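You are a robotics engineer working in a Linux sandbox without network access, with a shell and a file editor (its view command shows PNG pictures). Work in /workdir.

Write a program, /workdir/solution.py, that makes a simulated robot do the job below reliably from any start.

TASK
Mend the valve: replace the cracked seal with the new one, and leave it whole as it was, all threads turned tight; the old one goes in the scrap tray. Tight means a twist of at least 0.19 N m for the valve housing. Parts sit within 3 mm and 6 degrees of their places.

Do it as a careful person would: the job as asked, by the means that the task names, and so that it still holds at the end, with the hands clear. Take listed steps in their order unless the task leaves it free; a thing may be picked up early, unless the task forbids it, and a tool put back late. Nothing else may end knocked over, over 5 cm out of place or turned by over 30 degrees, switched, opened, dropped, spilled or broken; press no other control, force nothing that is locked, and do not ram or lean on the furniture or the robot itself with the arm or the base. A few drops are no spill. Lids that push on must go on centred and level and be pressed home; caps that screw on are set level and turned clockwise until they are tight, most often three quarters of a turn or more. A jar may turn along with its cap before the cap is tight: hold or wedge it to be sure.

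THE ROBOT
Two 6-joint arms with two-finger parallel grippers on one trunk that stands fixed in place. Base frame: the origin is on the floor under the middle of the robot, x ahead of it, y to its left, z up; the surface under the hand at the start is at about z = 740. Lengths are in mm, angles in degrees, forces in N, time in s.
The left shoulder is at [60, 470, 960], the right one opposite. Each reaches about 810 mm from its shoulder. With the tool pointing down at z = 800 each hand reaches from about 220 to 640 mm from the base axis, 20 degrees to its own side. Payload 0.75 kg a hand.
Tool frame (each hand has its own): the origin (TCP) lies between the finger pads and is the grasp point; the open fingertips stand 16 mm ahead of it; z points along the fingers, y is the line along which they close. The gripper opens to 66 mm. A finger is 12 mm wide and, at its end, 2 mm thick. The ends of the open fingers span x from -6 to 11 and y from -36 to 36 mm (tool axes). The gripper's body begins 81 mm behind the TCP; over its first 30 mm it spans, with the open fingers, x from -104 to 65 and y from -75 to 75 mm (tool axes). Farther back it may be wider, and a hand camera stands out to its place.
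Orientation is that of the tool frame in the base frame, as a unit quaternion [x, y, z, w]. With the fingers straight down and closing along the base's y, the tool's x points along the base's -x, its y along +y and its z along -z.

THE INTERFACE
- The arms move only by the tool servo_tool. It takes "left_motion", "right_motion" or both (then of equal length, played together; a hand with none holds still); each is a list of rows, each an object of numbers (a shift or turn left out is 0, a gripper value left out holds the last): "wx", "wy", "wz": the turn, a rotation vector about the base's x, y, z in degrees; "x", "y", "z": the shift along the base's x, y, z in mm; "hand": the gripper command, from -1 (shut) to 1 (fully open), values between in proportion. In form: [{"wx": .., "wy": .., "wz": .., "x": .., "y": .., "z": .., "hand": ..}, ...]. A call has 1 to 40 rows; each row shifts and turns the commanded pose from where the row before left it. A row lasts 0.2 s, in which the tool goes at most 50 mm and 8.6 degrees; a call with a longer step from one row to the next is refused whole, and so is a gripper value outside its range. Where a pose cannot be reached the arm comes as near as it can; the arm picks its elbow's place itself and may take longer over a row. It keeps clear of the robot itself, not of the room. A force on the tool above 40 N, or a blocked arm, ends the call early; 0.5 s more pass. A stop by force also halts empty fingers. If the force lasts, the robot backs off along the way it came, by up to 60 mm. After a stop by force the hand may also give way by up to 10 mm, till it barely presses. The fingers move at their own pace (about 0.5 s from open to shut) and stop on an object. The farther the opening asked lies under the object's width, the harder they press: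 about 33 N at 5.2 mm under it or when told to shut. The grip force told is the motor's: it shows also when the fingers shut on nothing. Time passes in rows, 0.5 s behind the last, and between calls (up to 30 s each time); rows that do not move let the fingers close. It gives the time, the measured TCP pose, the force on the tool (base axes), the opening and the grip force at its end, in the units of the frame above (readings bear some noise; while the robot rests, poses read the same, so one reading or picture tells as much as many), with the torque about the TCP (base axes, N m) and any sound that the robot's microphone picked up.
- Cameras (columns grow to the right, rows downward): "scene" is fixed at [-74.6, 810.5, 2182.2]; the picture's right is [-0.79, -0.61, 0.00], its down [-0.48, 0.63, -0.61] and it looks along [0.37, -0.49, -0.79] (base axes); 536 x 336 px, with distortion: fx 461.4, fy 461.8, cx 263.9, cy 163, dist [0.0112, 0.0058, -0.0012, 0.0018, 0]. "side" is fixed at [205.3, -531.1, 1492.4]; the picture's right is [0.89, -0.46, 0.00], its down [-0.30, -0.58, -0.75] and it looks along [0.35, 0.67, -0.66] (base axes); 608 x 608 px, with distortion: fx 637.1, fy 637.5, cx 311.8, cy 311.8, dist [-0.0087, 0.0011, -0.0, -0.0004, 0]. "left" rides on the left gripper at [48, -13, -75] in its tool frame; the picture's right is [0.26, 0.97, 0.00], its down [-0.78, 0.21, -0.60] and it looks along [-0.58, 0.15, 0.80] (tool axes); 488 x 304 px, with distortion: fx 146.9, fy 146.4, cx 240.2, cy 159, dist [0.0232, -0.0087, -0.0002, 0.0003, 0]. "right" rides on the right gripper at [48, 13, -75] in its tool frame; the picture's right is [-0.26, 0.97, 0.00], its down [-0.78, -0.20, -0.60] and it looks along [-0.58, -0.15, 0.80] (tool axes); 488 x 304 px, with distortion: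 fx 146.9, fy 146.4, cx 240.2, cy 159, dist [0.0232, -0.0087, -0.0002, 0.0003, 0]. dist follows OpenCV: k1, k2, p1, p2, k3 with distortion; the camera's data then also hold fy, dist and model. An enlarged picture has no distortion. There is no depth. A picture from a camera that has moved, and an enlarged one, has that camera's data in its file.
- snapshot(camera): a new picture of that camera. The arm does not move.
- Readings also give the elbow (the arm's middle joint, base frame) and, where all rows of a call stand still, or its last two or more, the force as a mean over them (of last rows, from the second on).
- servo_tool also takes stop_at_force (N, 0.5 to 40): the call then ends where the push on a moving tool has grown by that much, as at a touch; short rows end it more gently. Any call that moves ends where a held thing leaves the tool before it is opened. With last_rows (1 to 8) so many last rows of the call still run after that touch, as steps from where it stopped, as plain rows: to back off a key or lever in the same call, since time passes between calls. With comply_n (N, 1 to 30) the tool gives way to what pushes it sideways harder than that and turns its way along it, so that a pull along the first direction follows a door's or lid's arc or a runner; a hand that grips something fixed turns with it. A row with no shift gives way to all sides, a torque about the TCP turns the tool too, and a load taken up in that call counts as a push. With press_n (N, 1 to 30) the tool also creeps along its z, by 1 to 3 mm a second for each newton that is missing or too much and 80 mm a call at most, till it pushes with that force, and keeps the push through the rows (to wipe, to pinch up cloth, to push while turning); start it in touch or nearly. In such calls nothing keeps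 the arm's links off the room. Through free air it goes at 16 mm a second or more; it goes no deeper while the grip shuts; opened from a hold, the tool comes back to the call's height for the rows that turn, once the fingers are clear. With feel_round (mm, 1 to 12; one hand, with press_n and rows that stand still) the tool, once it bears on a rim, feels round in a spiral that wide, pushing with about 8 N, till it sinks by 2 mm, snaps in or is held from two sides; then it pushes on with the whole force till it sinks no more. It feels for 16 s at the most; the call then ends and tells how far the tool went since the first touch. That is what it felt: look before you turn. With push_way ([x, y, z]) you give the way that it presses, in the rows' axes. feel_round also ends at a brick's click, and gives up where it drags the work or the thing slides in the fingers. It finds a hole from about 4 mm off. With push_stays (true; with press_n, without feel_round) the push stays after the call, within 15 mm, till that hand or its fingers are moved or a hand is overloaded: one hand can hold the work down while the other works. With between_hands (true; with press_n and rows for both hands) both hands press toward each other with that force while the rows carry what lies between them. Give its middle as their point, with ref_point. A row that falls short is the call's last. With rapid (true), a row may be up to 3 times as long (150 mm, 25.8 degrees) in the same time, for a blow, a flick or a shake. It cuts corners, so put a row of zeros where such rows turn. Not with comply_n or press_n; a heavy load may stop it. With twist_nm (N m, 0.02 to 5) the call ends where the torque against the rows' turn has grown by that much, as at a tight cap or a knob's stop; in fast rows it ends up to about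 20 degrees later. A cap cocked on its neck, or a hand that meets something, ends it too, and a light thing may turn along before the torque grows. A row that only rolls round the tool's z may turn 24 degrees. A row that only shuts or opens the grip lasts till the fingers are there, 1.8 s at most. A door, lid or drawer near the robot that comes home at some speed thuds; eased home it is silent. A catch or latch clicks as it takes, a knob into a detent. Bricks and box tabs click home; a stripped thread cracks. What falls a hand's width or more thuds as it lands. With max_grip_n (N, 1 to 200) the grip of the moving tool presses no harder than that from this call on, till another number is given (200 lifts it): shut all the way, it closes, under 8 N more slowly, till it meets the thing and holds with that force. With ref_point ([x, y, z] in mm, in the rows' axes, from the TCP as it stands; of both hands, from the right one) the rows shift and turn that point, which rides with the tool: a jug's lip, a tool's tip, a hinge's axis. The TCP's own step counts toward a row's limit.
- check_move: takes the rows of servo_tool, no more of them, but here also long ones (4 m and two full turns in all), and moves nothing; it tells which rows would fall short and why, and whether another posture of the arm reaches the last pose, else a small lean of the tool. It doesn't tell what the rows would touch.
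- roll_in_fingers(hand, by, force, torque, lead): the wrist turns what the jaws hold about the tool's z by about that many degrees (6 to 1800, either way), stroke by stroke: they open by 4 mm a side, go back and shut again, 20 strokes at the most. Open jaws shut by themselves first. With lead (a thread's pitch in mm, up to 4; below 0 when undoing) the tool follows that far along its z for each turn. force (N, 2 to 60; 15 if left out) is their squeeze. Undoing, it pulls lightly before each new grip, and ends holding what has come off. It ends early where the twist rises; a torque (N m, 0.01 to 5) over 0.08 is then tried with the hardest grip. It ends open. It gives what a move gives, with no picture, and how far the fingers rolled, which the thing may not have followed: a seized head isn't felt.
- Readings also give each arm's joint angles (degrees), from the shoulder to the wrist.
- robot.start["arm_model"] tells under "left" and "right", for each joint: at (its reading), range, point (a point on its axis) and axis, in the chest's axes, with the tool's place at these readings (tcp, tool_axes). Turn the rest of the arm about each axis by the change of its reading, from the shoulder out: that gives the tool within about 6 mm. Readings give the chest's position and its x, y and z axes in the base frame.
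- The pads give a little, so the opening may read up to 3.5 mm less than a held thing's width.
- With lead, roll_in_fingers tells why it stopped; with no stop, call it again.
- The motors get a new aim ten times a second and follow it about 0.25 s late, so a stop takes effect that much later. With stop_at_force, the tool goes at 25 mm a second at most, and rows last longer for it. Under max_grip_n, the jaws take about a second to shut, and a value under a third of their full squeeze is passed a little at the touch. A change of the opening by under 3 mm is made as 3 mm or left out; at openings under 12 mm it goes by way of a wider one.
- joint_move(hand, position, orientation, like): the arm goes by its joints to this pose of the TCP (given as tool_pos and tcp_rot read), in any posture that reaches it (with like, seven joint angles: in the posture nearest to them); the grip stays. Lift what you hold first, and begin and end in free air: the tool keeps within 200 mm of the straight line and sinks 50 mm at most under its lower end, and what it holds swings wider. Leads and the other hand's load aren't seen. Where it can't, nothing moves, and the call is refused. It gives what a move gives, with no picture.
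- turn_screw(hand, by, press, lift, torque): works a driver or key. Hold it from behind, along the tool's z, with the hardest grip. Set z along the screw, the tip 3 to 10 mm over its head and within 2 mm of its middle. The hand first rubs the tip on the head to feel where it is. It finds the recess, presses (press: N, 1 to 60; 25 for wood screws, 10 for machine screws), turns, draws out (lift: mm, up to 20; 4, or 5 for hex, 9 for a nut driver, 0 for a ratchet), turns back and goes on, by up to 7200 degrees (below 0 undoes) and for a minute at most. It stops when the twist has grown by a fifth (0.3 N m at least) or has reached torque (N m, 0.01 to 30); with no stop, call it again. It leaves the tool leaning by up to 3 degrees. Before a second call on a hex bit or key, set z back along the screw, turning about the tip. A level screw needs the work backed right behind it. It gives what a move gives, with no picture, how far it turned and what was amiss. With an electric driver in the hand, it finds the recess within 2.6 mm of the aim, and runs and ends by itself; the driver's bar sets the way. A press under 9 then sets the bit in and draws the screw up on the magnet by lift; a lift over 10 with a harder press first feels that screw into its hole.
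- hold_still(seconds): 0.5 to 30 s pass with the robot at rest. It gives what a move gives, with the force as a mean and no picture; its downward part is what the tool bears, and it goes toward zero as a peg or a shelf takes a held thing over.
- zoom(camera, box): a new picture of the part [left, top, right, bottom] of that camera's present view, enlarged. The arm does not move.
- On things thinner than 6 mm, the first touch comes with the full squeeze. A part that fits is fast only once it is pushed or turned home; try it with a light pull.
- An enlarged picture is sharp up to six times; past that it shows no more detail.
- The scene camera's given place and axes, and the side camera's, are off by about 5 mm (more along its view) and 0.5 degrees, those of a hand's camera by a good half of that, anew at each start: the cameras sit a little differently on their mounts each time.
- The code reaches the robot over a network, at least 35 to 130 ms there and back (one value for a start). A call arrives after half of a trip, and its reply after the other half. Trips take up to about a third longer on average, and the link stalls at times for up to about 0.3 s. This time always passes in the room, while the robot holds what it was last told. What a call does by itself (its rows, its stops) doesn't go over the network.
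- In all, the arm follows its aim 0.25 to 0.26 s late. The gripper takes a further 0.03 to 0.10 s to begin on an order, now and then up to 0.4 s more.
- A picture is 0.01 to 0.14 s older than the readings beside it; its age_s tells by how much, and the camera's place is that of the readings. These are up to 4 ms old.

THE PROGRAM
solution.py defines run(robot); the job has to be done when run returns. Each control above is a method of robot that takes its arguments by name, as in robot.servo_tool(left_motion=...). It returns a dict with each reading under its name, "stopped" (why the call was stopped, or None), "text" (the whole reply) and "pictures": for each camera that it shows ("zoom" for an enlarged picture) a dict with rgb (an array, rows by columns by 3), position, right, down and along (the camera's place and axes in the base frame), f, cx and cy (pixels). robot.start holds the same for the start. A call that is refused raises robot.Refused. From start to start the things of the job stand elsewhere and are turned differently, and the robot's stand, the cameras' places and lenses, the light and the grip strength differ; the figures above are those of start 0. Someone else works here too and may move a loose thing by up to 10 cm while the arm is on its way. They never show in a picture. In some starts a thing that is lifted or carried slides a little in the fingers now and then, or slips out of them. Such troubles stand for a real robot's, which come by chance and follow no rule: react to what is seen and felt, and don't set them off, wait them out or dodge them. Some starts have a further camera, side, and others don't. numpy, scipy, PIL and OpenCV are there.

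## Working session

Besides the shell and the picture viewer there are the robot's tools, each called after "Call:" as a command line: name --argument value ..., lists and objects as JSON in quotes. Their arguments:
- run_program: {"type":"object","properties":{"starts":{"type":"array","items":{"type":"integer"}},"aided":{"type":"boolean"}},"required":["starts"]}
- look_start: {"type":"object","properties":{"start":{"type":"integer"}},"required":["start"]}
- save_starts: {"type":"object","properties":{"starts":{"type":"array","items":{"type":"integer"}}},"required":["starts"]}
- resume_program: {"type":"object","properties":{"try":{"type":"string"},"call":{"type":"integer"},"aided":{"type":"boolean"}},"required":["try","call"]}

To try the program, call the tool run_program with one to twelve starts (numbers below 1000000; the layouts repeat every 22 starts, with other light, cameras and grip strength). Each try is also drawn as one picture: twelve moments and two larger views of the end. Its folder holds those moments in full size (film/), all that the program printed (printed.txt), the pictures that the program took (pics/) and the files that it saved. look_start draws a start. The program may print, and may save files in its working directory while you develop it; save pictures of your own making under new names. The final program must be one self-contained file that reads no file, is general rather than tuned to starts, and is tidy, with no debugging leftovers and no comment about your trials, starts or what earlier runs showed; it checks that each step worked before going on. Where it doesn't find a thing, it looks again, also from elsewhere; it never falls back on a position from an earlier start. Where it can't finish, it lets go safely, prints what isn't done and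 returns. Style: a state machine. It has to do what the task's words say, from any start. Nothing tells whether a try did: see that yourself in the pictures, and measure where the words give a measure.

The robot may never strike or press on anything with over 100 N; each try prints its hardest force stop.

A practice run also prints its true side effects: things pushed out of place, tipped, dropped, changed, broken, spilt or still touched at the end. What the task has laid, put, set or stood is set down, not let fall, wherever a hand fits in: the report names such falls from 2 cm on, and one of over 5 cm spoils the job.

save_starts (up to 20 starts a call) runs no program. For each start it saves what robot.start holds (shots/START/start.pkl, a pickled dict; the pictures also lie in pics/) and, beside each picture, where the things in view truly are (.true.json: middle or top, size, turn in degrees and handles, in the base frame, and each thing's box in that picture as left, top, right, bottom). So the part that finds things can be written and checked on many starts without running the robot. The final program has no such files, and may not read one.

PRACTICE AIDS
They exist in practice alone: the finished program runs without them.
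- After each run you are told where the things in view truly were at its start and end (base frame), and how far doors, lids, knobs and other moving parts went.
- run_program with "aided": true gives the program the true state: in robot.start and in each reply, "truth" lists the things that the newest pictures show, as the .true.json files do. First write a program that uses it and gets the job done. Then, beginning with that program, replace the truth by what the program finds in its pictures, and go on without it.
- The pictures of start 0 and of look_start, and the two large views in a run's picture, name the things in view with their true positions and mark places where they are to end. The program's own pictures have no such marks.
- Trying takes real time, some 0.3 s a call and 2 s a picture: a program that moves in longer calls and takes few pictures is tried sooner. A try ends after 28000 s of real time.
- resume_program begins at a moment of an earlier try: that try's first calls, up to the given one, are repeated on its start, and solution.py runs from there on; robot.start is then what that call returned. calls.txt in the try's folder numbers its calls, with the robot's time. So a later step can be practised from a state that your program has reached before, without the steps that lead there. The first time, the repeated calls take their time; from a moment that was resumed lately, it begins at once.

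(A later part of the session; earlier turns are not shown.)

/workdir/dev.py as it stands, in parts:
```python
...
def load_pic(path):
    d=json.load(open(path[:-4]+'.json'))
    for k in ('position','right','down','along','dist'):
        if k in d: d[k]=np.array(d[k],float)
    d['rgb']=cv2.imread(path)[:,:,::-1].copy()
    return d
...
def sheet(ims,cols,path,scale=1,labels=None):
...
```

View /workdir/pics/a.png

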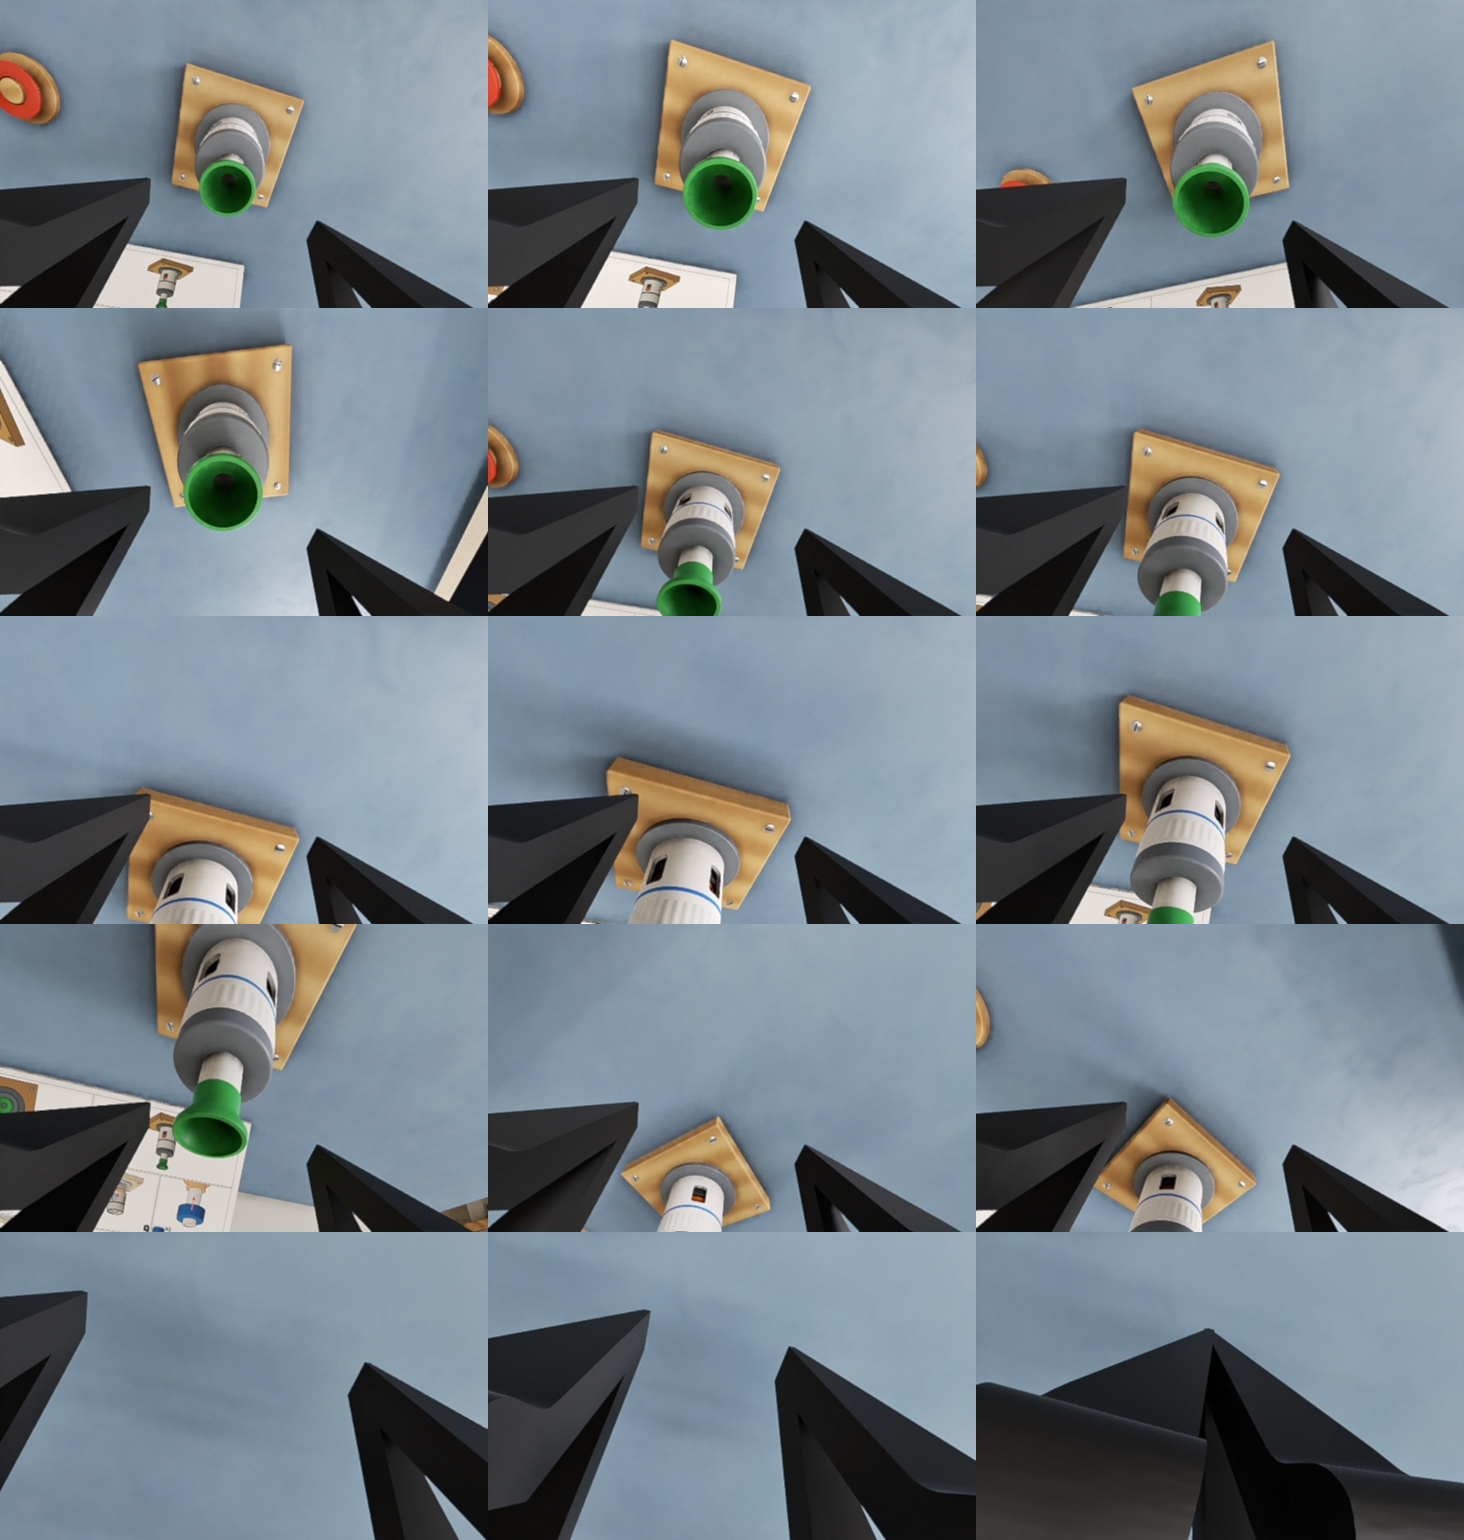

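View /workdir/pics/b.png

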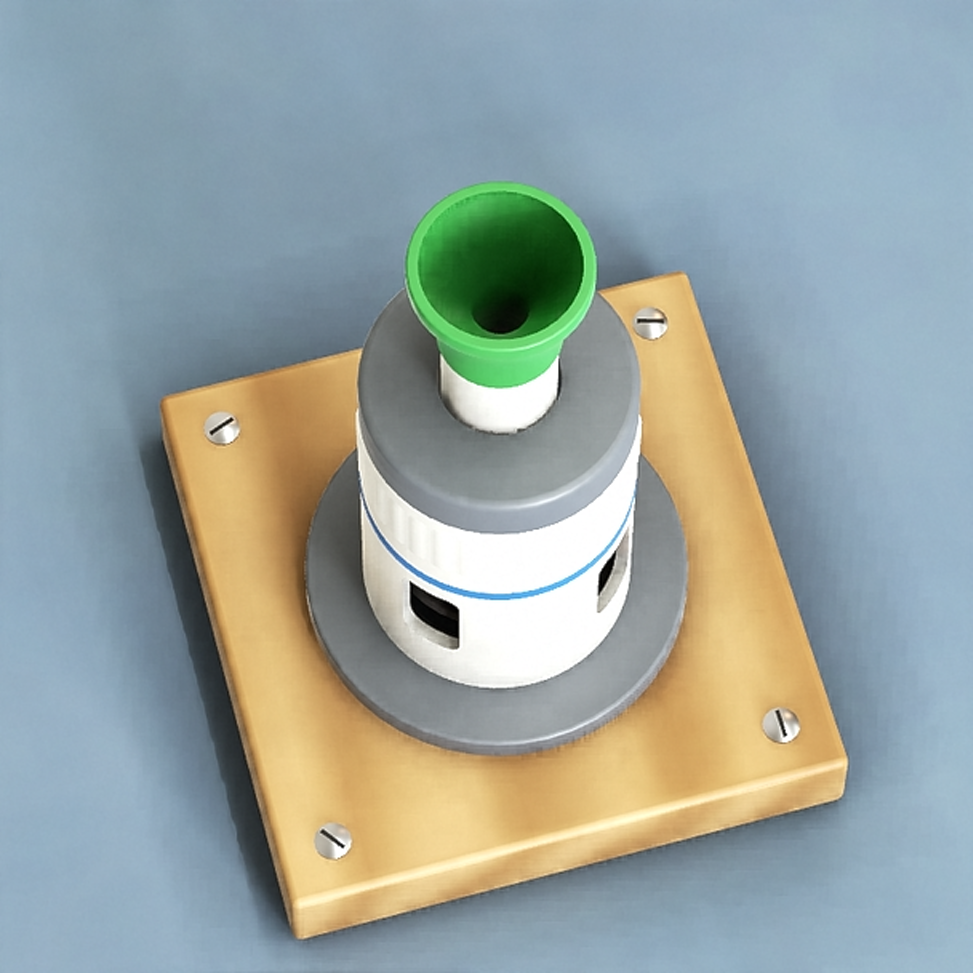

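```bash
cd /workdir; cat > vis.py <<'E'
import cv2
import numpy as np
from scipy.spatial.transform import Rotation

def turn(v): return Rotation.from_rotvec(np.asarray(v,float), degrees=True).as_matrix()
def turn_of(R): return Rotation.from_matrix(R).as_rotvec(degrees=True)
def pose(p=(0,0,0),R=None):
    T=np.eye(4); T[:3,3]=p
    if R is not None: T[:3,:3]=R
    return T
def inv(T): return pose(-T[:3,:3].T@T[:3,3],T[:3,:3].T)
def apply(T,P): return np.asarray(P,float)@T[:3,:3].T+T[:3,3]
def unit(v): v=np.asarray(v,float); return v/np.maximum(np.linalg.norm(v,axis=-1,keepdims=True),1e-12)

COLOURS=dict(table=(105,130,152),wood=(200,155,88),grey=(118,120,124),white=(215,212,206),green=(45,150,58),
             blue=(35,100,190),orange=(225,110,30),red=(210,55,35),black=(35,35,36),yellow=(225,175,30))
NAMES=list(COLOURS)
LOG_COLOURS=np.log(np.array([COLOURS[n] for n in NAMES])+10.0)

class Shape:
    def __init__(s,colour,outline,half=None):
        """outline: (radius, height, rounding) corners, anticlockwise in the (r, z) plane."""
        s.colour=NAMES.index(colour); s.half=half
        c=np.array([o[:2] for o in outline],float); pts=[]
        for i,o in enumerate(outline):
            b=o[2] if len(o)>2 else 0
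            if b<=0: pts.append(c[i]); continue
            u,w=unit(c[i-1]-c[i]),unit(c[(i+1)%len(c)]-c[i])
            for t in (0,1/3,2/3,1):
                pts.append(c[i]+b*((1-t)**2*u+t**2*w)/((1-t)**2+t**2+2**.5*t*(1-t)))
        s.a=np.array(pts); s.b=np.roll(s.a,-1,0); d=unit(s.b-s.a)
        s.n=np.stack([d[:,1],-d[:,0]],1); s.n0=np.roll(s.n,1,0)
        s.convex=(s.n0[:,0]*s.n[:,1]-s.n0[:,1]*s.n[:,0]>1e-6)&(s.a[:,0]>0.1)
        s.low,s.top,s.radius=s.a[:,1].min(),s.a[:,1].max(),s.a[:,0].max()
    def contour(s,eye,step):
        """Points, tangents and outward directions of the outline seen from eye."""
        P,T,N=[],[],[]
        for i in np.flatnonzero(s.convex):
            r,z=s.a[i]
            if s.half is None:
                th=np.linspace(0,2*np.pi,int(max(16,2*np.pi*r/step)),endpoint=False)
                e=np.stack([np.cos(th),np.sin(th),0*th],1); t=np.stack([-e[:,1],e[:,0],0*th],1); p=r*e+[0,0,z]
            else:
                e,t,p=[],[],[]
                for k,(ex,ey) in enumerate(((1,0),(0,1),(-1,0),(0,-1))):
                    L=s.half[1-k%2]-s.half[2]; u=np.linspace(-L,L,int(2*L/step)+2)[:,None]
                    ek,tk=np.array([ex,ey,0.]),np.array([-ey,ex,0.])
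                    p.append((r-s.radius+s.half[k%2])*ek+u*tk+[0,0,z]); e.append(0*u+ek); t.append(0*u+tk)
                e,t,p=map(np.vstack,(e,t,p))
            na,nb=s.n0[i,0]*e+[0,0,s.n0[i,1]],s.n[i,0]*e+[0,0,s.n[i,1]]
            k=((eye-p)*na).sum(1)*((eye-p)*nb).sum(1)<0
            P.append(p[k]);T.append(t[k]);N.append((na+nb)[k])
        rho,phi=np.hypot(*eye[:2]),np.arctan2(eye[1],eye[0])
        for a,b,n in zip(s.a,s.b,s.n) if s.half is None else ():
            L=np.linalg.norm(b-a)
            if n[0]<0.1 or L<3: continue
            c=(a[0]-n[1]*(eye[2]-a[1])/n[0])/max(rho,1e-6)
            if abs(c)>0.97: continue
            m=int(L*np.sqrt(1-c*c)*rho/np.linalg.norm(eye-[0,0,a[1]])/step)+1; u=((np.arange(m)+.5)/m)[:,None]
            for th in (phi+np.arccos(c),phi-np.arccos(c)):
                M=np.array([[np.cos(th),np.sin(th),0],[0,0,1]])
                P.append((a+u*(b-a))@M);T.append(0*u+(b-a)@M/L);N.append(0*u+n@M)
        return np.vstack(P),np.vstack(T),np.vstack(N)
    def hit(s,eye,d):
        """Distance along each unit ray to the surface."""
        with np.errstate(all='ignore'):
            if s.half is not None:
                lo=(np.array([-s.half[0],-s.half[1],s.low])-eye)/d; hi=(np.array([s.half[0],s.half[1],s.top])-eye)/d
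                t0,t1=np.minimum(lo,hi).max(1),np.maximum(lo,hi).min(1)
                return np.where((t0<t1)&(t0>0),t0,np.inf)
            out=np.full(len(d),np.inf)
            mid=np.array([0,0,(s.low+s.top)/2])-eye
            near=mid@mid-(d@mid)**2<s.radius**2+(s.top-s.low)**2/4
            d=d[near]
            nr,nz=s.n.T; k=(s.n*s.a).sum(1)-nz*eye[2]; dz=d[:,2:3]*nz
            A=nr**2*(d[:,:2]**2).sum(1)[:,None]-dz**2; B=nr**2*(d[:,:2]@eye[:2])[:,None]+k*dz; C=nr**2*(eye[:2]@eye[:2])-k**2
            root=np.sqrt(np.where(np.abs(nr)<1e-6,0,B*B-A*C)); best=np.full(len(d),np.inf); ab=s.b-s.a
            for t in ((-B-root)/A,(-B+root)/A):
                r=np.hypot(eye[0]+t*d[:,0:1],eye[1]+t*d[:,1:2])-s.a[:,0]; z=eye[2]+t*d[:,2:3]-s.a[:,1]
                u=(r*ab[:,0]+z*ab[:,1])/(ab**2).sum(1)
                ok=(t>0)&(u>=0)&(u<=1)&(np.abs(r*nr+z*nz)<0.01)
                best=np.minimum(best,np.where(ok,t,np.inf).min(1,initial=np.inf))
            out[near]=best
            return out

class View:
    def __init__(s,pic):
        s.rgb=pic['rgb']; s.f=np.array([pic['f'],pic.get('fy',pic['f'])]); s.c=np.array([pic['cx'],pic['cy']],float)
        s.dist=np.array(pic.get('dist',np.zeros(5)),float)
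        s.read=pose(pic['position'],Rotation.from_matrix(np.stack([pic['right'],pic['down'],pic['along']],1)).as_matrix())
        s.soft=cv2.GaussianBlur(s.rgb.astype(np.float32),(0,0),0.6)
        s.hidden=np.zeros(s.rgb.shape[:2],np.uint8)
    def project(s,P):
        xy=P[...,:2]/np.maximum(P[...,2:],1e-3); r2=np.minimum((xy**2).sum(-1,keepdims=True),4)
        k1,k2,p1,p2,_=s.dist; x,y=xy[...,:1],xy[...,1:]
        xy=xy*(1+k1*r2+k2*r2*r2)+np.concatenate([2*p1*x*y+p2*(r2+2*x*x),p1*(r2+2*y*y)+2*p2*x*y],-1)
        return xy*s.f+s.c
    def rays(s,uv):
        d=np.concatenate([(uv-s.c)/s.f,np.ones(uv.shape[:-1]+(1,))],-1)
        for _ in range(4 if s.dist.any() else 0): d[...,:2]+=(uv-s.project(d))/s.f
        return unit(d)
    def free(s,uv,margin=2):
        h,w=s.hidden.shape; i=np.round(uv).astype(int)
        ok=(i[...,0]>=margin)&(i[...,0]<w-margin)&(i[...,1]>=margin)&(i[...,1]<h-margin)
        return ok&(s.hidden[np.clip(i[...,1],0,h-1),np.clip(i[...,0],0,w-1)]==0)
    def sample(s,uv):
        uv=uv.astype(np.float32)
        return cv2.remap(s.soft,uv[...,0],uv[...,1],cv2.INTER_LINEAR,borderMode=cv2.BORDER_REPLICATE)

def cast(scene,rays):
    """scene: (shape, pose in the camera's frame). Gives the index of what each ray meets (-1: nothing) and how far."""
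    D=np.stack([np.full(len(rays),1e9)]+[sh.hit(inv(T)[:3,3],rays@T[:3,:3]) for sh,T in scene])
    return D.argmin(0)-1,D.min(0)

def outline(view,scene,which,gap=4.0):
    """The visible edges of scene[i], i in which: points (camera frame), pixels, normals, colour steps, owners."""
    out=[]
    for i in which:
        sh,T=scene[i]; eye=inv(T)[:3,3]
        P,Tn,N=sh.contour(eye,gap*np.linalg.norm(eye-[0,0,(sh.low+sh.top)/2])/view.f[0])
        P=apply(T,P); plane=unit(np.cross(Tn@T[:3,:3].T,P)); plane*=np.sign((plane*(N@T[:3,:3].T)).sum(1))[:,None]
        uv=view.project(P); t=unit(view.project(P+0.05*Tn@T[:3,:3].T)-uv); n=np.stack([t[:,1],-t[:,0]],1)
        n*=np.sign((n*(view.project(P+0.05*plane)-uv)).sum(1))[:,None]
        k=(P[:,2]>10)&view.free(uv-2*n)&view.free(uv+2*n)
        out.append((P[k],uv[k],n[k],np.full(k.sum(),i)))
    P,uv,n,own=(np.concatenate(x) for x in zip(*out))
    offs=np.array([-2.2,-0.7,1.0,2.5])
    who,far=cast(scene,view.rays((uv[:,None]+offs[:,None]*n[:,None]).reshape(-1,2))); who=who.reshape(-1,4); far=far.reshape(-1,4)
    col=np.array([sh.colour for sh,_ in scene]+[0])[who]; dist=np.linalg.norm(P,axis=1)
    k=(who[:,1]==own)&(np.abs(far[:,1]-dist)<10)&(col[:,0]==col[:,1])&(col[:,2]==col[:,3])&(col[:,1]!=col[:,2])&(far[:,2]>dist-6)
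    return P[k],uv[k],n[k],(LOG_COLOURS[col[:,2]]-LOG_COLOURS[col[:,1]])[k],own[k]

def find_edges(view,uv,n,step,reach):
    """Offsets along n to the best edge with the expected colour step, and whether there is one."""
    ts=np.arange(-reach-3,reach+3.01,0.5); at=uv[:,None]+ts[:,None]*n[:,None]
    line=view.sample(at); lg=np.log(line+10)
    damp=lambda c:c-0.6*c.mean(-1,keepdims=True)
    e=damp(step); size=np.linalg.norm(e,axis=1); g=damp(lg[:,6:]-lg[:,:-6])
    along=(g*e[:,None]).sum(-1)/size[:,None]; across=np.sqrt(np.maximum((g*g).sum(-1)-along**2,0))
    score=((along-0.4*across)/size[:,None])[:,3:-3]; t=ts[6:-6]
    score=np.where(view.free(at[:,6:-6]),score,0)
    best=(score*(1-0.35*(t/reach)**2)).argmax(1); rows=np.arange(len(uv))
    ok=(score[rows,best]>0.2)&(best>0)&(best<len(t)-1)
    win=line[rows[:,None],best[:,None]+6+np.arange(-5,6)]
    slope=np.maximum((np.diff(win,axis=1)*(win[:,8]-win[:,2])[:,None]).sum(-1),0)
    slope=np.maximum(slope-0.35*slope.max(1,keepdims=True),0)
    return t[best]+(slope*np.arange(-4.5,5)*0.5).sum(1)/(slope.sum(1)+1e-9),ok

def jacobian(view,P,n,pivot):
    g=np.concatenate([n*view.f,-(n*view.f*P[:,:2]/P[:,2:]).sum(1,keepdims=True)],1)/P[:,2:]
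    return np.concatenate([g,np.cross(P-pivot,g)*np.pi/180],1)

def moved(T,x,pivot):
    R=turn(x[3:]); return pose(pivot-R@pivot+x[:3],R)@T

def fit(view,scene,which,pivot,info,reaches=(12,8,5,3,3)):
    """Moves scene[i], i in which, as one body on to the picture's edges. info: prior information matrix (shift, turn about pivot)."""
    x=np.zeros(6); share=0;rms=9;H=info;dbg=None
    for reach in reaches:
        now=[(sh,moved(T,x,pivot) if i in which else T) for i,(sh,T) in enumerate(scene)]
        P,uv,n,step,own=outline(view,now,which)
        if len(P)<8: return moved(np.eye(4),x,pivot),0,9,H,dbg
        t,ok=find_edges(view,uv,n,step,reach)
        J=jacobian(view,P,n,pivot+x[:3]); dx=np.zeros(6)
        for c in np.geomspace(reach*1.2,max(reach/3,1.0),6):
            w=ok*np.maximum(1-((t-J@dx)/c)**2,0)**2/(0.5*c)**2
            H=(J.T*w)@J+info; dx=np.linalg.solve(H,(J.T*w)@t-info@x)
        res=t-J@dx; good=ok&(np.abs(res)<1.0)
        x=np.r_[x[:3]+dx[:3],turn_of(turn(dx[3:])@turn(x[3:]))]
        share=good.mean(); rms=np.sqrt((res[good]**2).mean()) if good.any() else 9
        dbg=(P,uv,n,t,ok,good,own,res)
    return moved(np.eye(4),x,pivot),share,rms,H,dbg
E
cat >> dev.py <<'E'
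def draw(view,dbg,scale=2):
    im=cv2.resize(view.rgb,None,fx=scale,fy=scale,interpolation=cv2.INTER_CUBIC)
    if view.hidden.any():
        cs,_=cv2.findContours(cv2.resize(view.hidden,None,fx=scale,fy=scale,interpolation=cv2.INTER_NEAREST),cv2.RETR_LIST,cv2.CHAIN_APPROX_NONE); cv2.drawContours(im,cs,-1,(0,200,200),1)
    for d in dbg if isinstance(dbg,list) else [dbg]:
        if d is None: continue
        P,uv,n,t,ok,good,own,res=d
        for u,g in zip(uv+n*(t-res)[:,None],good):
            cv2.circle(im,tuple(int(v) for v in ((u+.5)*scale-.5)*16),16,(255,0,255) if g else (255,0,0),-1,cv2.LINE_AA,4)
    return im
E
cat > an2.py <<'E'
from dev import *; from vis import *
import time
def model(d):
    return [Shape('wood',[(0,0),(d['bw'],0,d['bb0']),(d['bw'],d['bh'],d['bb']),(0,d['bh'])],half=(d['bw'],d['bw'],4)),
      Shape('grey',[(0,d['bh']),(d['fr'],d['bh']),(d['fr'],26,d['fb']),(0,26)]),
      Shape('white',[(0,26),(d['hr'],26,.5),(d['hr'],102),(0,102)]),
      Shape('grey',[(13,102),(d['lr'],102),(d['lr'],114,d['lb']),(13,114)]),
      Shape('white',[(0,102),(d['tr'],102),(d['tr'],135),(0,135)]),
      Shape('green',[(0,135),(d['tr'],135),(d['tr'],d['nz']),(d['gr'],d['cz']),(d['gr'],163,d['gb']),(0,163)])]
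D=dict(bw=60,bh=20,bb=1.5,bb0=1,fr=42,fb=1,hr=29,lr=29.5,lb=2,tr=12.5,nz=150,gr=19,cz=160,gb=.8)
if __name__=='__main__':
    s,log=pickle.load(open('runs/006_start13/log.pkl','rb'))
    V=[t for t in s['truth'] if t['name']=='valve housing'][0]['centre']; W=pose([V[0],V[1],740])
    v=View([r for t,r in log if t=='side'][0]['pictures']['zoom'])
    T=inv(v.read)@W; sh=model(D); t0=time.time()
    info=np.diag(1/np.array([10,10,5,.5,.5,.5])**2)
    M,share,rms,H,dbg=fit(v,[(x,T) for x in sh],range(6),T[:3,3],info,(40,30,20,12,8,5,3))
    print(time.time()-t0,share,rms,(M@T)[:3,3]-T[:3,3],turn_of(M[:3,:3]))
    sheet([draw(v,dbg,2)],1,'pics/a.png')
E
python3 an2.py
```

```text
0.1893310546875 0.4542974079126876 0.33514893935934986 [  2.60481389  -9.10336578 -24.19383851] [ 0.0560022   0.40109129 -0.11733329]
```

View /workdir/pics/a.png

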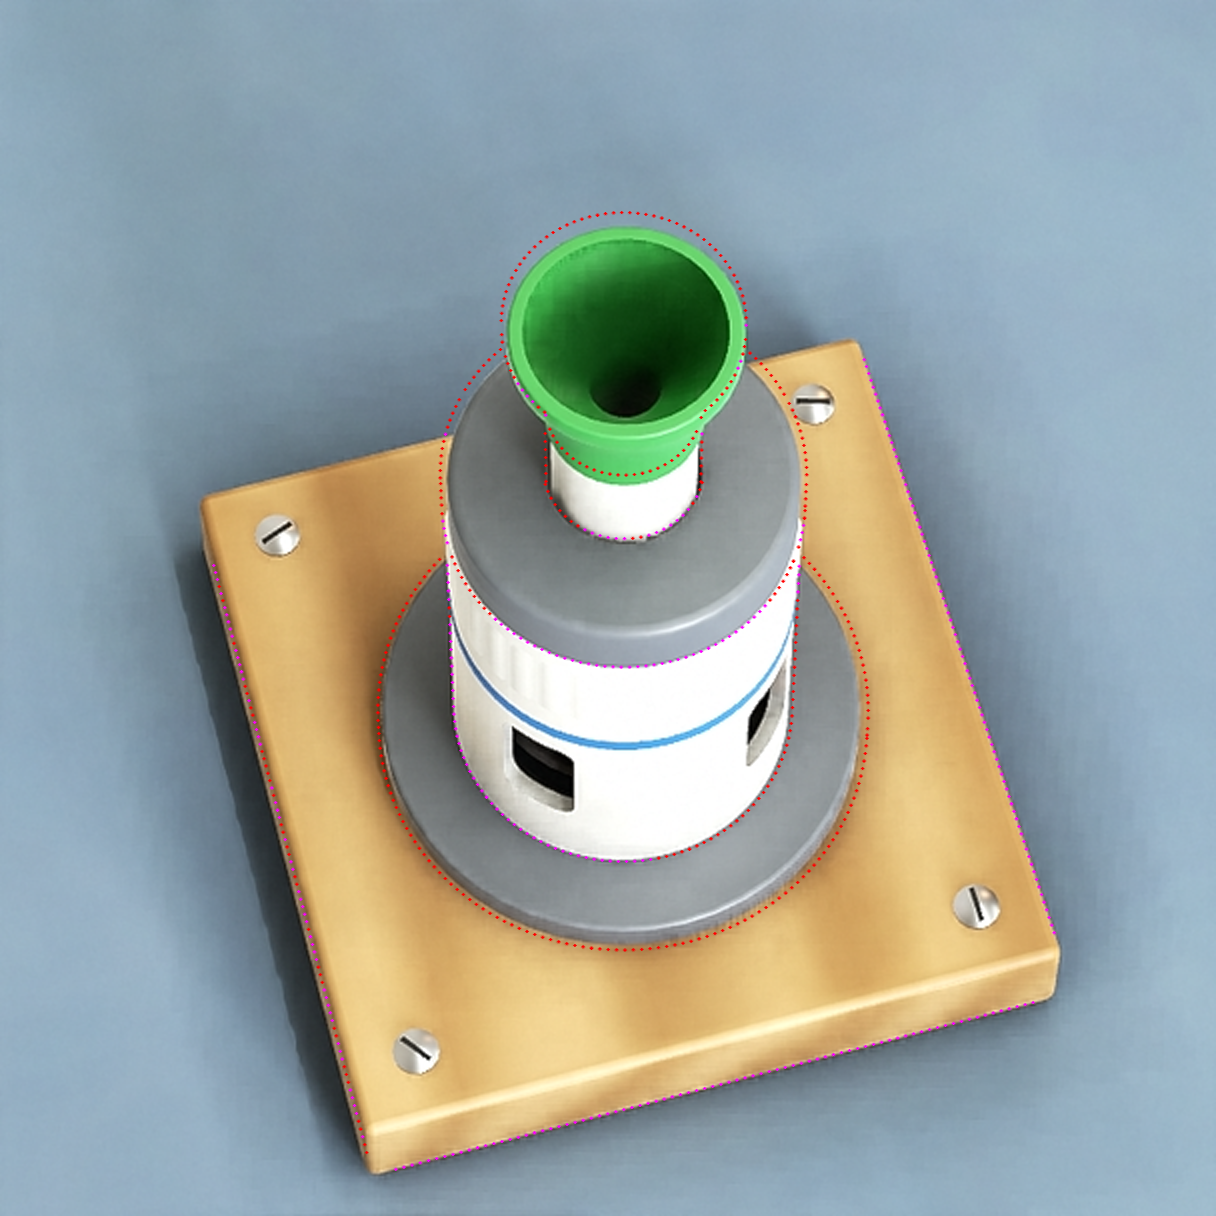

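```bash
cd /workdir; python3 - <<'E'
s=open('vis.py').read()
old=s[s.index("                lo=(np.array([-s.half[0]"):s.index("            out=np.full(len(d),np.inf)")]
new='''                N=np.vstack([np.c_[s.n[:,:1]*e,s.n[:,1]] for e in ((1,0),(0,1),(-1,0),(0,-1))])
                k=np.concatenate([(s.n*(s.a+[s.half[i%2]-s.radius,0])).sum(1) for i in range(4)])
                keep=np.tile(s.n[:,0]>-0.5,4); N,k=N[keep],k[keep]
                rate=d@N.T; t=(k-N@eye)/rate
                t0,t1=np.where(rate<0,t,0).max(1),np.where(rate>0,t,np.inf).min(1)
                return np.where((t0<t1)&(t0>0),t0,np.inf)
'''
open('vis.py','w').write(s.replace(old,new))
E
cat > ba.py <<'E'
from dev import *; from vis import *
from scipy.spatial import cKDTree
def adjust(items,model,D,free,iters=4,reach=(5,3),prior=1.0,verbose=True):
    """items: dict(view, T, info, T0, [extra]) ; model(D, item) -> list of (shape, local pose)."""
    for it in range(iters):
        A=np.eye(len(free))/prior**2; b=np.zeros(len(free)); stats=[]
        for m in items:
            v=m['view']; sh=model(D,m); n=len(sh); ex=m.get('extra',[])
            sc=lambda sh:[(x,m['T']@L) for x,L in sh]+ex
            piv=m['T'][:3,3]
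            M,share,rms,H,dbg=fit(v,sc(sh),range(n),piv,m['info'],reach); m['T']=M@m['T']; m['dbg']=dbg; m['share']=share; m['rms']=rms
            if dbg is None: continue
            P,uv,nn,step,own=outline(v,sc(sh),range(n)); t,ok=find_edges(v,uv,nn,step,reach[-1]); pts=uv+nn*t[:,None]
            J=jacobian(v,P,nn,m['T'][:3,3]); G=np.zeros((len(P),len(free)))
            def dist(sh2):
                out=np.zeros(len(P))
                for i,(x,T) in enumerate(sc(sh2)[:n]):
                    k=own==i
                    if not k.any(): continue
                    Q,Tn,N=x.contour(inv(T)[:3,3],0.7); Q=apply(T,Q); u=v.project(Q); tt=unit(v.project(Q+.05*Tn@T[:3,:3].T)-u); n2=np.stack([tt[:,1],-tt[:,0]],1)
                    j=cKDTree(Q).query(P[k])[1]; n2=n2[j]*np.sign((n2[j]*nn[k]).sum(1))[:,None]
                    out[k]=((u[j]-uv[k])*n2).sum(1)
                return out
            d0=dist(sh)
            for k,f in enumerate(free): G[:,k]=(dist(model({**D,f:D[f]+.2},m))-d0)/.2
            c=reach[-1]*.7; w=ok*np.maximum(1-(t/c)**2,0)**2/0.5**2
            Hh=(J.T*w)@J+m['info']; C=(J.T*w)@G
            x=np.r_[m['T'][:3,3]-m['T0'][:3,3],turn_of(m['T'][:3,:3]@m['T0'][:3,:3].T)]
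            A+=(G.T*w)@G-C.T@np.linalg.solve(Hh,C); b+=(G.T*w)@t-C.T@np.linalg.solve(Hh,(J.T*w)@t-m['info']@x)
            stats.append((share,rms))
        d=np.linalg.solve(A,b); sd=np.sqrt(np.diag(np.linalg.inv(A)))
        for f,x in zip(free,d): D[f]+=x
        if verbose: print(it,np.mean(stats,0).round(3),{f:round(float(D[f]),2) for f in free})
    return D
E
cat > an3.py <<'E'
from ba import *; from an2 import model,D
D.update(bw=60,fr=40,hr=28,lr=28,tr=12,gr=18,bh=20,lz=102,lt=114,fz=26)
def mod(d,m=None):
    return [(x,np.eye(4)) for x in [Shape('wood',[(0,0),(d['bw'],0,d['bb0']),(d['bw'],d['bh'],d['bb']),(0,d['bh'])],half=(d['bw'],d['bw'],4)),
      Shape('grey',[(0,d['bh']),(d['fr'],d['bh']),(d['fr'],d['fz'],d['fb']),(0,d['fz'])]),
      Shape('white',[(0,26),(d['hr'],26,.5),(d['hr'],d['lz']),(0,d['lz'])]),
      Shape('grey',[(13,d['lz']),(d['lr'],d['lz']),(d['lr'],d['lt'],d['lb']),(13,d['lt'])]),
      Shape('white',[(0,102),(d['tr'],102),(d['tr'],135),(0,135)]),
      Shape('green',[(0,135),(d['tr'],135),(d['tr'],d['nz']),(d['gr'],d['cz']),(d['gr'],163,d['gb']),(0,163)])]]
items=[]
for st in (1,13,15):
    s,log=pickle.load(open(f'runs/006_start{st}/log.pkl','rb'))
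    V=[t for t in s['truth'] if t['name']=='valve housing'][0]['centre']; W=pose([V[0],V[1],740])
    for tag,r in log:
        if tag in('side','scene','zoom'):
            v=View(r['pictures']['zoom']); T=inv(v.read)@W
            if tag=='zoom':
                v.hidden=cv2.dilate(cv2.morphologyEx((v.soft.max(2)<75).astype(np.uint8),cv2.MORPH_OPEN,np.ones((9,9))),np.ones((7,7)))
                info=np.diag(1/np.array([20,20,20,5,5,5])**2)
            else: info=np.diag(1/np.array([10,10,8,.5,.5,.5])**2)
            sh=mod(D); best=None
            for dx,dy in ((0,0),(1,0),(-1,0),(0,1),(0,-1)):
                T1=pose([dx*12,dy*12,0])@T
                M,share,rms,H,dbg=fit(v,[(x,T1) for x,_ in sh],range(6),T1[:3,3],info,(35,25,16,10,6,4,3))
                if best is None or share>best[0]: best=(share,M@T1)
                if share>.6: break
            items.append(dict(view=v,T=best[1],T0=T,info=info,st=st,tag=tag,W=W,r=r,share=best[0]))
print([round(m['share'],2) for m in items])
use=[m for m in items if m['share']>.35]
adjust(use,mod,D,['bw','bh','bb','bb0','fr','fz','fb','hr','lr','lb','lz','lt','tr','gr','cz'],iters=5)
pickle.dump(items,open('items3.pkl','wb'))
np.set_printoptions(precision=2,suppress=True)
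for m in use:
    C=m['W']@inv(m['T']); R=m['view'].read
    print(m['st'],m['tag'],round(m['share'],2),round(m['rms'],2),C[:3,3]-R[:3,3],turn_of(C[:3,:3]@R[:3,:3].T))
sheet([draw(m['view'],m['dbg']) for m in use if m['tag']=='zoom'][1:60:15],2,'pics/a.png')
E
time python3 an3.py
```

```text
[np.float64(0.48), np.float64(0.64), np.float64(0.85), np.float64(0.88), np.float64(0.91), np.float64(0.9), np.float64(0.89), np.float64(0.89), np.float64(0.88), np.float64(0.9), np.float64(0.86), np.float64(0.88), np.float64(0.89), np.float64(0.86), np.float64(0.88), np.float64(0.9), np.float64(0.88), np.float64(0.85), np.float64(0.91), np.float64(0.76), np.float64(0.74), np.float64(0.82), np.float64(0.72), np.float64(0.96), np.float64(0.85), np.float64(0.66), np.float64(0.63), np.float64(0.9), np.float64(0.84), np.float64(0.92), np.float64(0.87), np.float64(0.88), np.float64(0.86), np.float64(0.81), np.float64(0.84), np.float64(0.79), np.float64(0.83), np.float64(0.87), np.float64(0.84), np.float64(0.86), np.float64(0.86), np.float64(0.8), np.float64(0.8), np.float64(0.89), np.float64(0.72), np.float64(0.72), np.float64(0.76), np.float64(0.65), np.float64(0.95), np.float64(0.87), np.float64(0.52), np.float64(0.65), np.float64(0.84), np.float64(0.87), np.float64(0.89), np.float64(0.88), np.float64(0.84), np.float64(0.83), np.float64(0.85), np.float64(0.83), np.float64(0.77), np.float64(0.87), np.float64(0.84), np.float64(0.88), np.float64(0.89), np.float64(0.86), np.float64(0.87), np.float64(0.87), np.float64(0.84), np.float64(0.77), np.float64(0.72), np.float64(0.78), np.float64(0.7), np.float64(0.96), np.float64(0.92)]
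0 [0.826 0.398] {'bw': 61.74, 'bh': 19.67, 'bb': 1.63, 'bb0': 1.3, 'fr': 41.7, 'fz': 24.5, 'fb': -0.54, 'hr': 29.19, 'lr': 29.04, 'lb': 2.14, 'lz': 102.08, 'lt': 114.21, 'tr': 12.46, 'gr': 18.84, 'cz': 160.18}
1 [0.929 0.285] {'bw': 62.19, 'bh': 19.62, 'bb': 1.76, 'bb0': 1.29, 'fr': 42.14, 'fz': 24.85, 'fb': -0.54, 'hr': 29.51, 'lr': 29.34, 'lb': 2.54, 'lz': 102.11, 'lt': 114.44, 'tr': 12.63, 'gr': 19.05, 'cz': 159.94}
2 [0.937 0.258] {'bw': 62.33, 'bh': 19.56, 'bb': 1.76, 'bb0': 1.13, 'fr': 42.26, 'fz': 24.85, 'fb': -0.54, 'hr': 29.61, 'lr': 29.45, 'lb': 2.83, 'lz': 102.15, 'lt': 114.65, 'tr': 12.71, 'gr': 19.12, 'cz': 159.81}
3 [0.94  0.258] {'bw': 62.37, 'bh': 19.53, 'bb': 1.74, 'bb0': 1.03, 'fr': 42.3, 'fz': 24.82, 'fb': -0.54, 'hr': 29.64, 'lr': 29.49, 'lb': 3.08, 'lz': 102.19, 'lt': 114.81, 'tr': 12.75, 'gr': 19.14, 'cz': 159.73}
4 [0.942 0.258] {'bw': 62.39, 'bh': 19.51, 'bb': 1.72, 'bb0': 0.99, 'fr': 42.31, 'fz': 24.81, 'fb': -0.54, 'hr': 29.65, 'lr': 29.51, 'lb': 3.26, 'lz': 102.2, 'lt': 114.93, 'tr': 12.77, 'gr': 19.15, 'cz': 159.68}
1 side 0.81 0.3 [-2.12 -6.64  3.97] [ 0.35 -0.13 -0.11]
1 scene 0.76 0.29 [-12.76 -14.    11.42] [ 0.06 -0.5  -0.04]
1 zoom 0.93 0.25 [-0.26  3.34  5.26] [-2.2   1.68  2.86]
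1 zoom 0.95 0.22 [0.27 3.09 4.84] [-2.19  1.68  3.04]
1 zoom 0.98 0.21 [0.21 3.31 5.31] [-2.18  1.69  2.8 ]
1 zoom 0.97 0.23 [0.29 3.12 4.72] [-2.19  1.7   3.07]
1 zoom 0.95 0.25 [0.14 3.37 4.29] [-2.24  1.59  3.09]
1 zoom 0.95 0.24 [0.26 3.   4.66] [-2.18  1.68  3.07]
1 zoom 0.97 0.27 [0.35 3.17 4.92] [-2.14  1.77  3.07]
1 zoom 0.96 0.24 [0.32 3.1  4.55] [-2.13  1.68  3.12]
1 zoom 0.92 0.3 [0.1  2.92 4.69] [-2.09  1.64  3.29]
1 zoom 0.95 0.25 [0.24 2.98 4.36] [-2.18  1.67  3.09]
1 zoom 0.94 0.23 [0.02 4.32 3.51] [-2.19  1.65  3.04]
1 zoom 0.97 0.27 [0.87 2.51 5.14] [-2.03  1.62  3.03]
1 zoom 0.97 0.28 [3.03 1.78 4.92] [-2.18  1.74  3.06]
1 zoom 0.96 0.26 [0.22 3.19 4.54] [-2.16  1.68  3.1 ]
1 zoom 0.96 0.23 [-0.38  2.2   4.63] [-2.    1.68  3.42]
1 zoom 0.97 0.26 [-0.36  2.13  4.22] [-2.    1.66  3.61]
1 zoom 0.99 0.17 [0.18 1.93 3.52] [-1.79  1.67  4.01]
1 zoom 0.95 0.19 [-0.34  2.53  1.5 ] [-1.83  1.54  4.37]
1 zoom 0.89 0.27 [-1.16  3.01  2.11] [-2.27  1.53  3.97]
1 zoom 0.96 0.26 [-0.51  2.71  3.14] [-2.49  1.71  3.57]
1 zoom 0.97 0.32 [-0.55  3.54  1.29] [-2.67  1.62  3.95]
1 zoom 1.0 0.17 [-1.98  3.07  1.79] [-2.18  1.16  3.88]
1 zoom 0.9 0.24 [0.39 1.2  4.44] [-1.6   1.85  3.74]
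13 side 0.89 0.28 [2.24 6.95 8.63] [ 0.03 -0.07  0.09]
13 scene 0.85 0.32 [-7.15 -8.46  5.28] [-0.41  0.42 -0.19]
13 zoom 0.95 0.25 [0.81 5.12 4.26] [-1.21  1.89 -0.12]
13 zoom 0.93 0.23 [1.16 4.7  3.9 ] [-1.31  1.73  0.07]
13 zoom 0.97 0.23 [1.3  5.34 4.14] [-1.4   1.75 -0.13]
13 zoom 0.95 0.25 [1.28 4.79 4.  ] [-1.32  1.73  0.05]
13 zoom 0.95 0.22 [1.25 5.04 3.73] [-1.45  1.68  0.06]
13 zoom 0.96 0.24 [1.28 4.77 3.84] [-1.35  1.7   0.05]
13 zoom 0.94 0.3 [1.68 5.29 3.84] [-1.3   1.81  0.07]
13 zoom 0.95 0.28 [1.45 4.79 3.87] [-1.32  1.74  0.12]
13 zoom 0.94 0.32 [1.38 4.71 3.83] [-1.37  1.74  0.23]
13 zoom 0.94 0.27 [1.58 4.71 3.57] [-1.3   1.72  0.07]
13 zoom 0.93 0.21 [2.25 5.48 2.77] [-1.59  1.64  0.1 ]
13 zoom 0.96 0.24 [0.95 3.94 3.74] [-1.07  1.88  0.12]
13 zoom 0.97 0.27 [1.57 2.37 3.22] [-0.97  2.18  0.12]
13 zoom 0.93 0.25 [1.37 4.96 3.78] [-1.36  1.72  0.06]
13 zoom 0.91 0.29 [0.95 4.51 3.83] [-1.23  1.74  0.2 ]
13 zoom 0.95 0.29 [1.09 4.08 3.35] [-1.17  1.67  0.36]
13 zoom 0.99 0.21 [2.2  3.96 3.35] [-1.05  1.95  0.67]
13 zoom 0.94 0.23 [1.48 4.66 0.99] [-0.31  1.55  1.17]
13 zoom 0.86 0.32 [1.11 4.38 1.34] [-0.56  1.64  0.85]
13 zoom 0.92 0.31 [0.98 4.67 2.12] [-0.84  1.77  0.54]
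13 zoom 0.94 0.37 [1.66 6.07 0.7 ] [-0.38  1.65  1.33]
13 zoom 1.0 0.2 [0.86 2.98 1.37] [-1.58  1.3   0.6 ]
13 zoom 0.94 0.26 [1.11 3.98 3.44] [-0.75  1.91  0.47]
15 side 0.92 0.3 [-6.98 10.86  5.94] [-0.09 -0.13  0.38]
15 scene 0.85 0.29 [ -7.07 -17.36   1.22] [ 0.23 -0.74  0.07]
15 zoom 0.95 0.25 [-8.2   2.18  3.6 ] [-2.19 -2.49 -3.38]
15 zoom 0.96 0.25 [-7.77  1.84  3.16] [-2.14 -2.53 -3.29]
15 zoom 0.95 0.23 [-8.47  2.47  3.49] [-2.19 -2.54 -3.46]
15 zoom 0.95 0.26 [-7.74  2.04  3.09] [-2.17 -2.53 -3.28]
15 zoom 0.94 0.28 [-7.85  2.28  3.19] [-2.16 -2.6  -3.23]
15 zoom 0.94 0.24 [-8.2   2.29  2.81] [-2.16 -2.46 -3.28]
15 zoom 0.97 0.24 [-7.96  1.81  3.07] [-2.23 -2.42 -3.26]
15 zoom 0.95 0.26 [-7.67  1.97  3.33] [-2.22 -2.49 -3.26]
15 zoom 0.95 0.31 [-7.76  1.8   3.5 ] [-2.27 -2.49 -3.14]
15 zoom 0.97 0.26 [-8.04  2.2   2.96] [-2.19 -2.5  -3.28]
15 zoom 0.93 0.23 [-6.9   3.33  1.96] [-2.15 -2.57 -3.28]
15 zoom 0.97 0.28 [-8.41  0.21  4.84] [-2.12 -2.56 -3.25]
15 zoom 0.98 0.25 [-6.65 -2.22  6.35] [-2.12 -2.35 -3.32]
15 zoom 0.96 0.26 [-7.83  2.11  3.35] [-2.17 -2.52 -3.28]
15 zoom 0.95 0.25 [-8.26  1.24  3.13] [-2.35 -2.47 -3.11]
15 zoom 0.97 0.26 [-8.46  1.4   2.82] [-2.19 -2.6  -3.  ]
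15 zoom 0.99 0.24 [-8.28  0.69  2.11] [-2.14 -2.62 -2.76]
15 zoom 0.91 0.2 [-8.74  0.17  3.29] [-1.51 -2.27 -2.79]
15 zoom 0.88 0.32 [-9.34  1.11  3.15] [-1.64 -2.4  -3.08]
15 zoom 0.95 0.28 [-9.06  1.27  3.76] [-1.4  -2.45 -3.2 ]
15 zoom 0.97 0.32 [-10.1    0.41   4.28] [-0.87 -2.15 -3.23]
15 zoom 1.0 0.18 [-6.86  3.89  1.84] [-1.47 -2.92 -2.66]
15 zoom 0.91 0.29 [-7.83  0.84  8.73] [-3.16 -1.63 -3.2 ]
real	0m54.418s
user	0m53.672s
sys	0m0.950s
```

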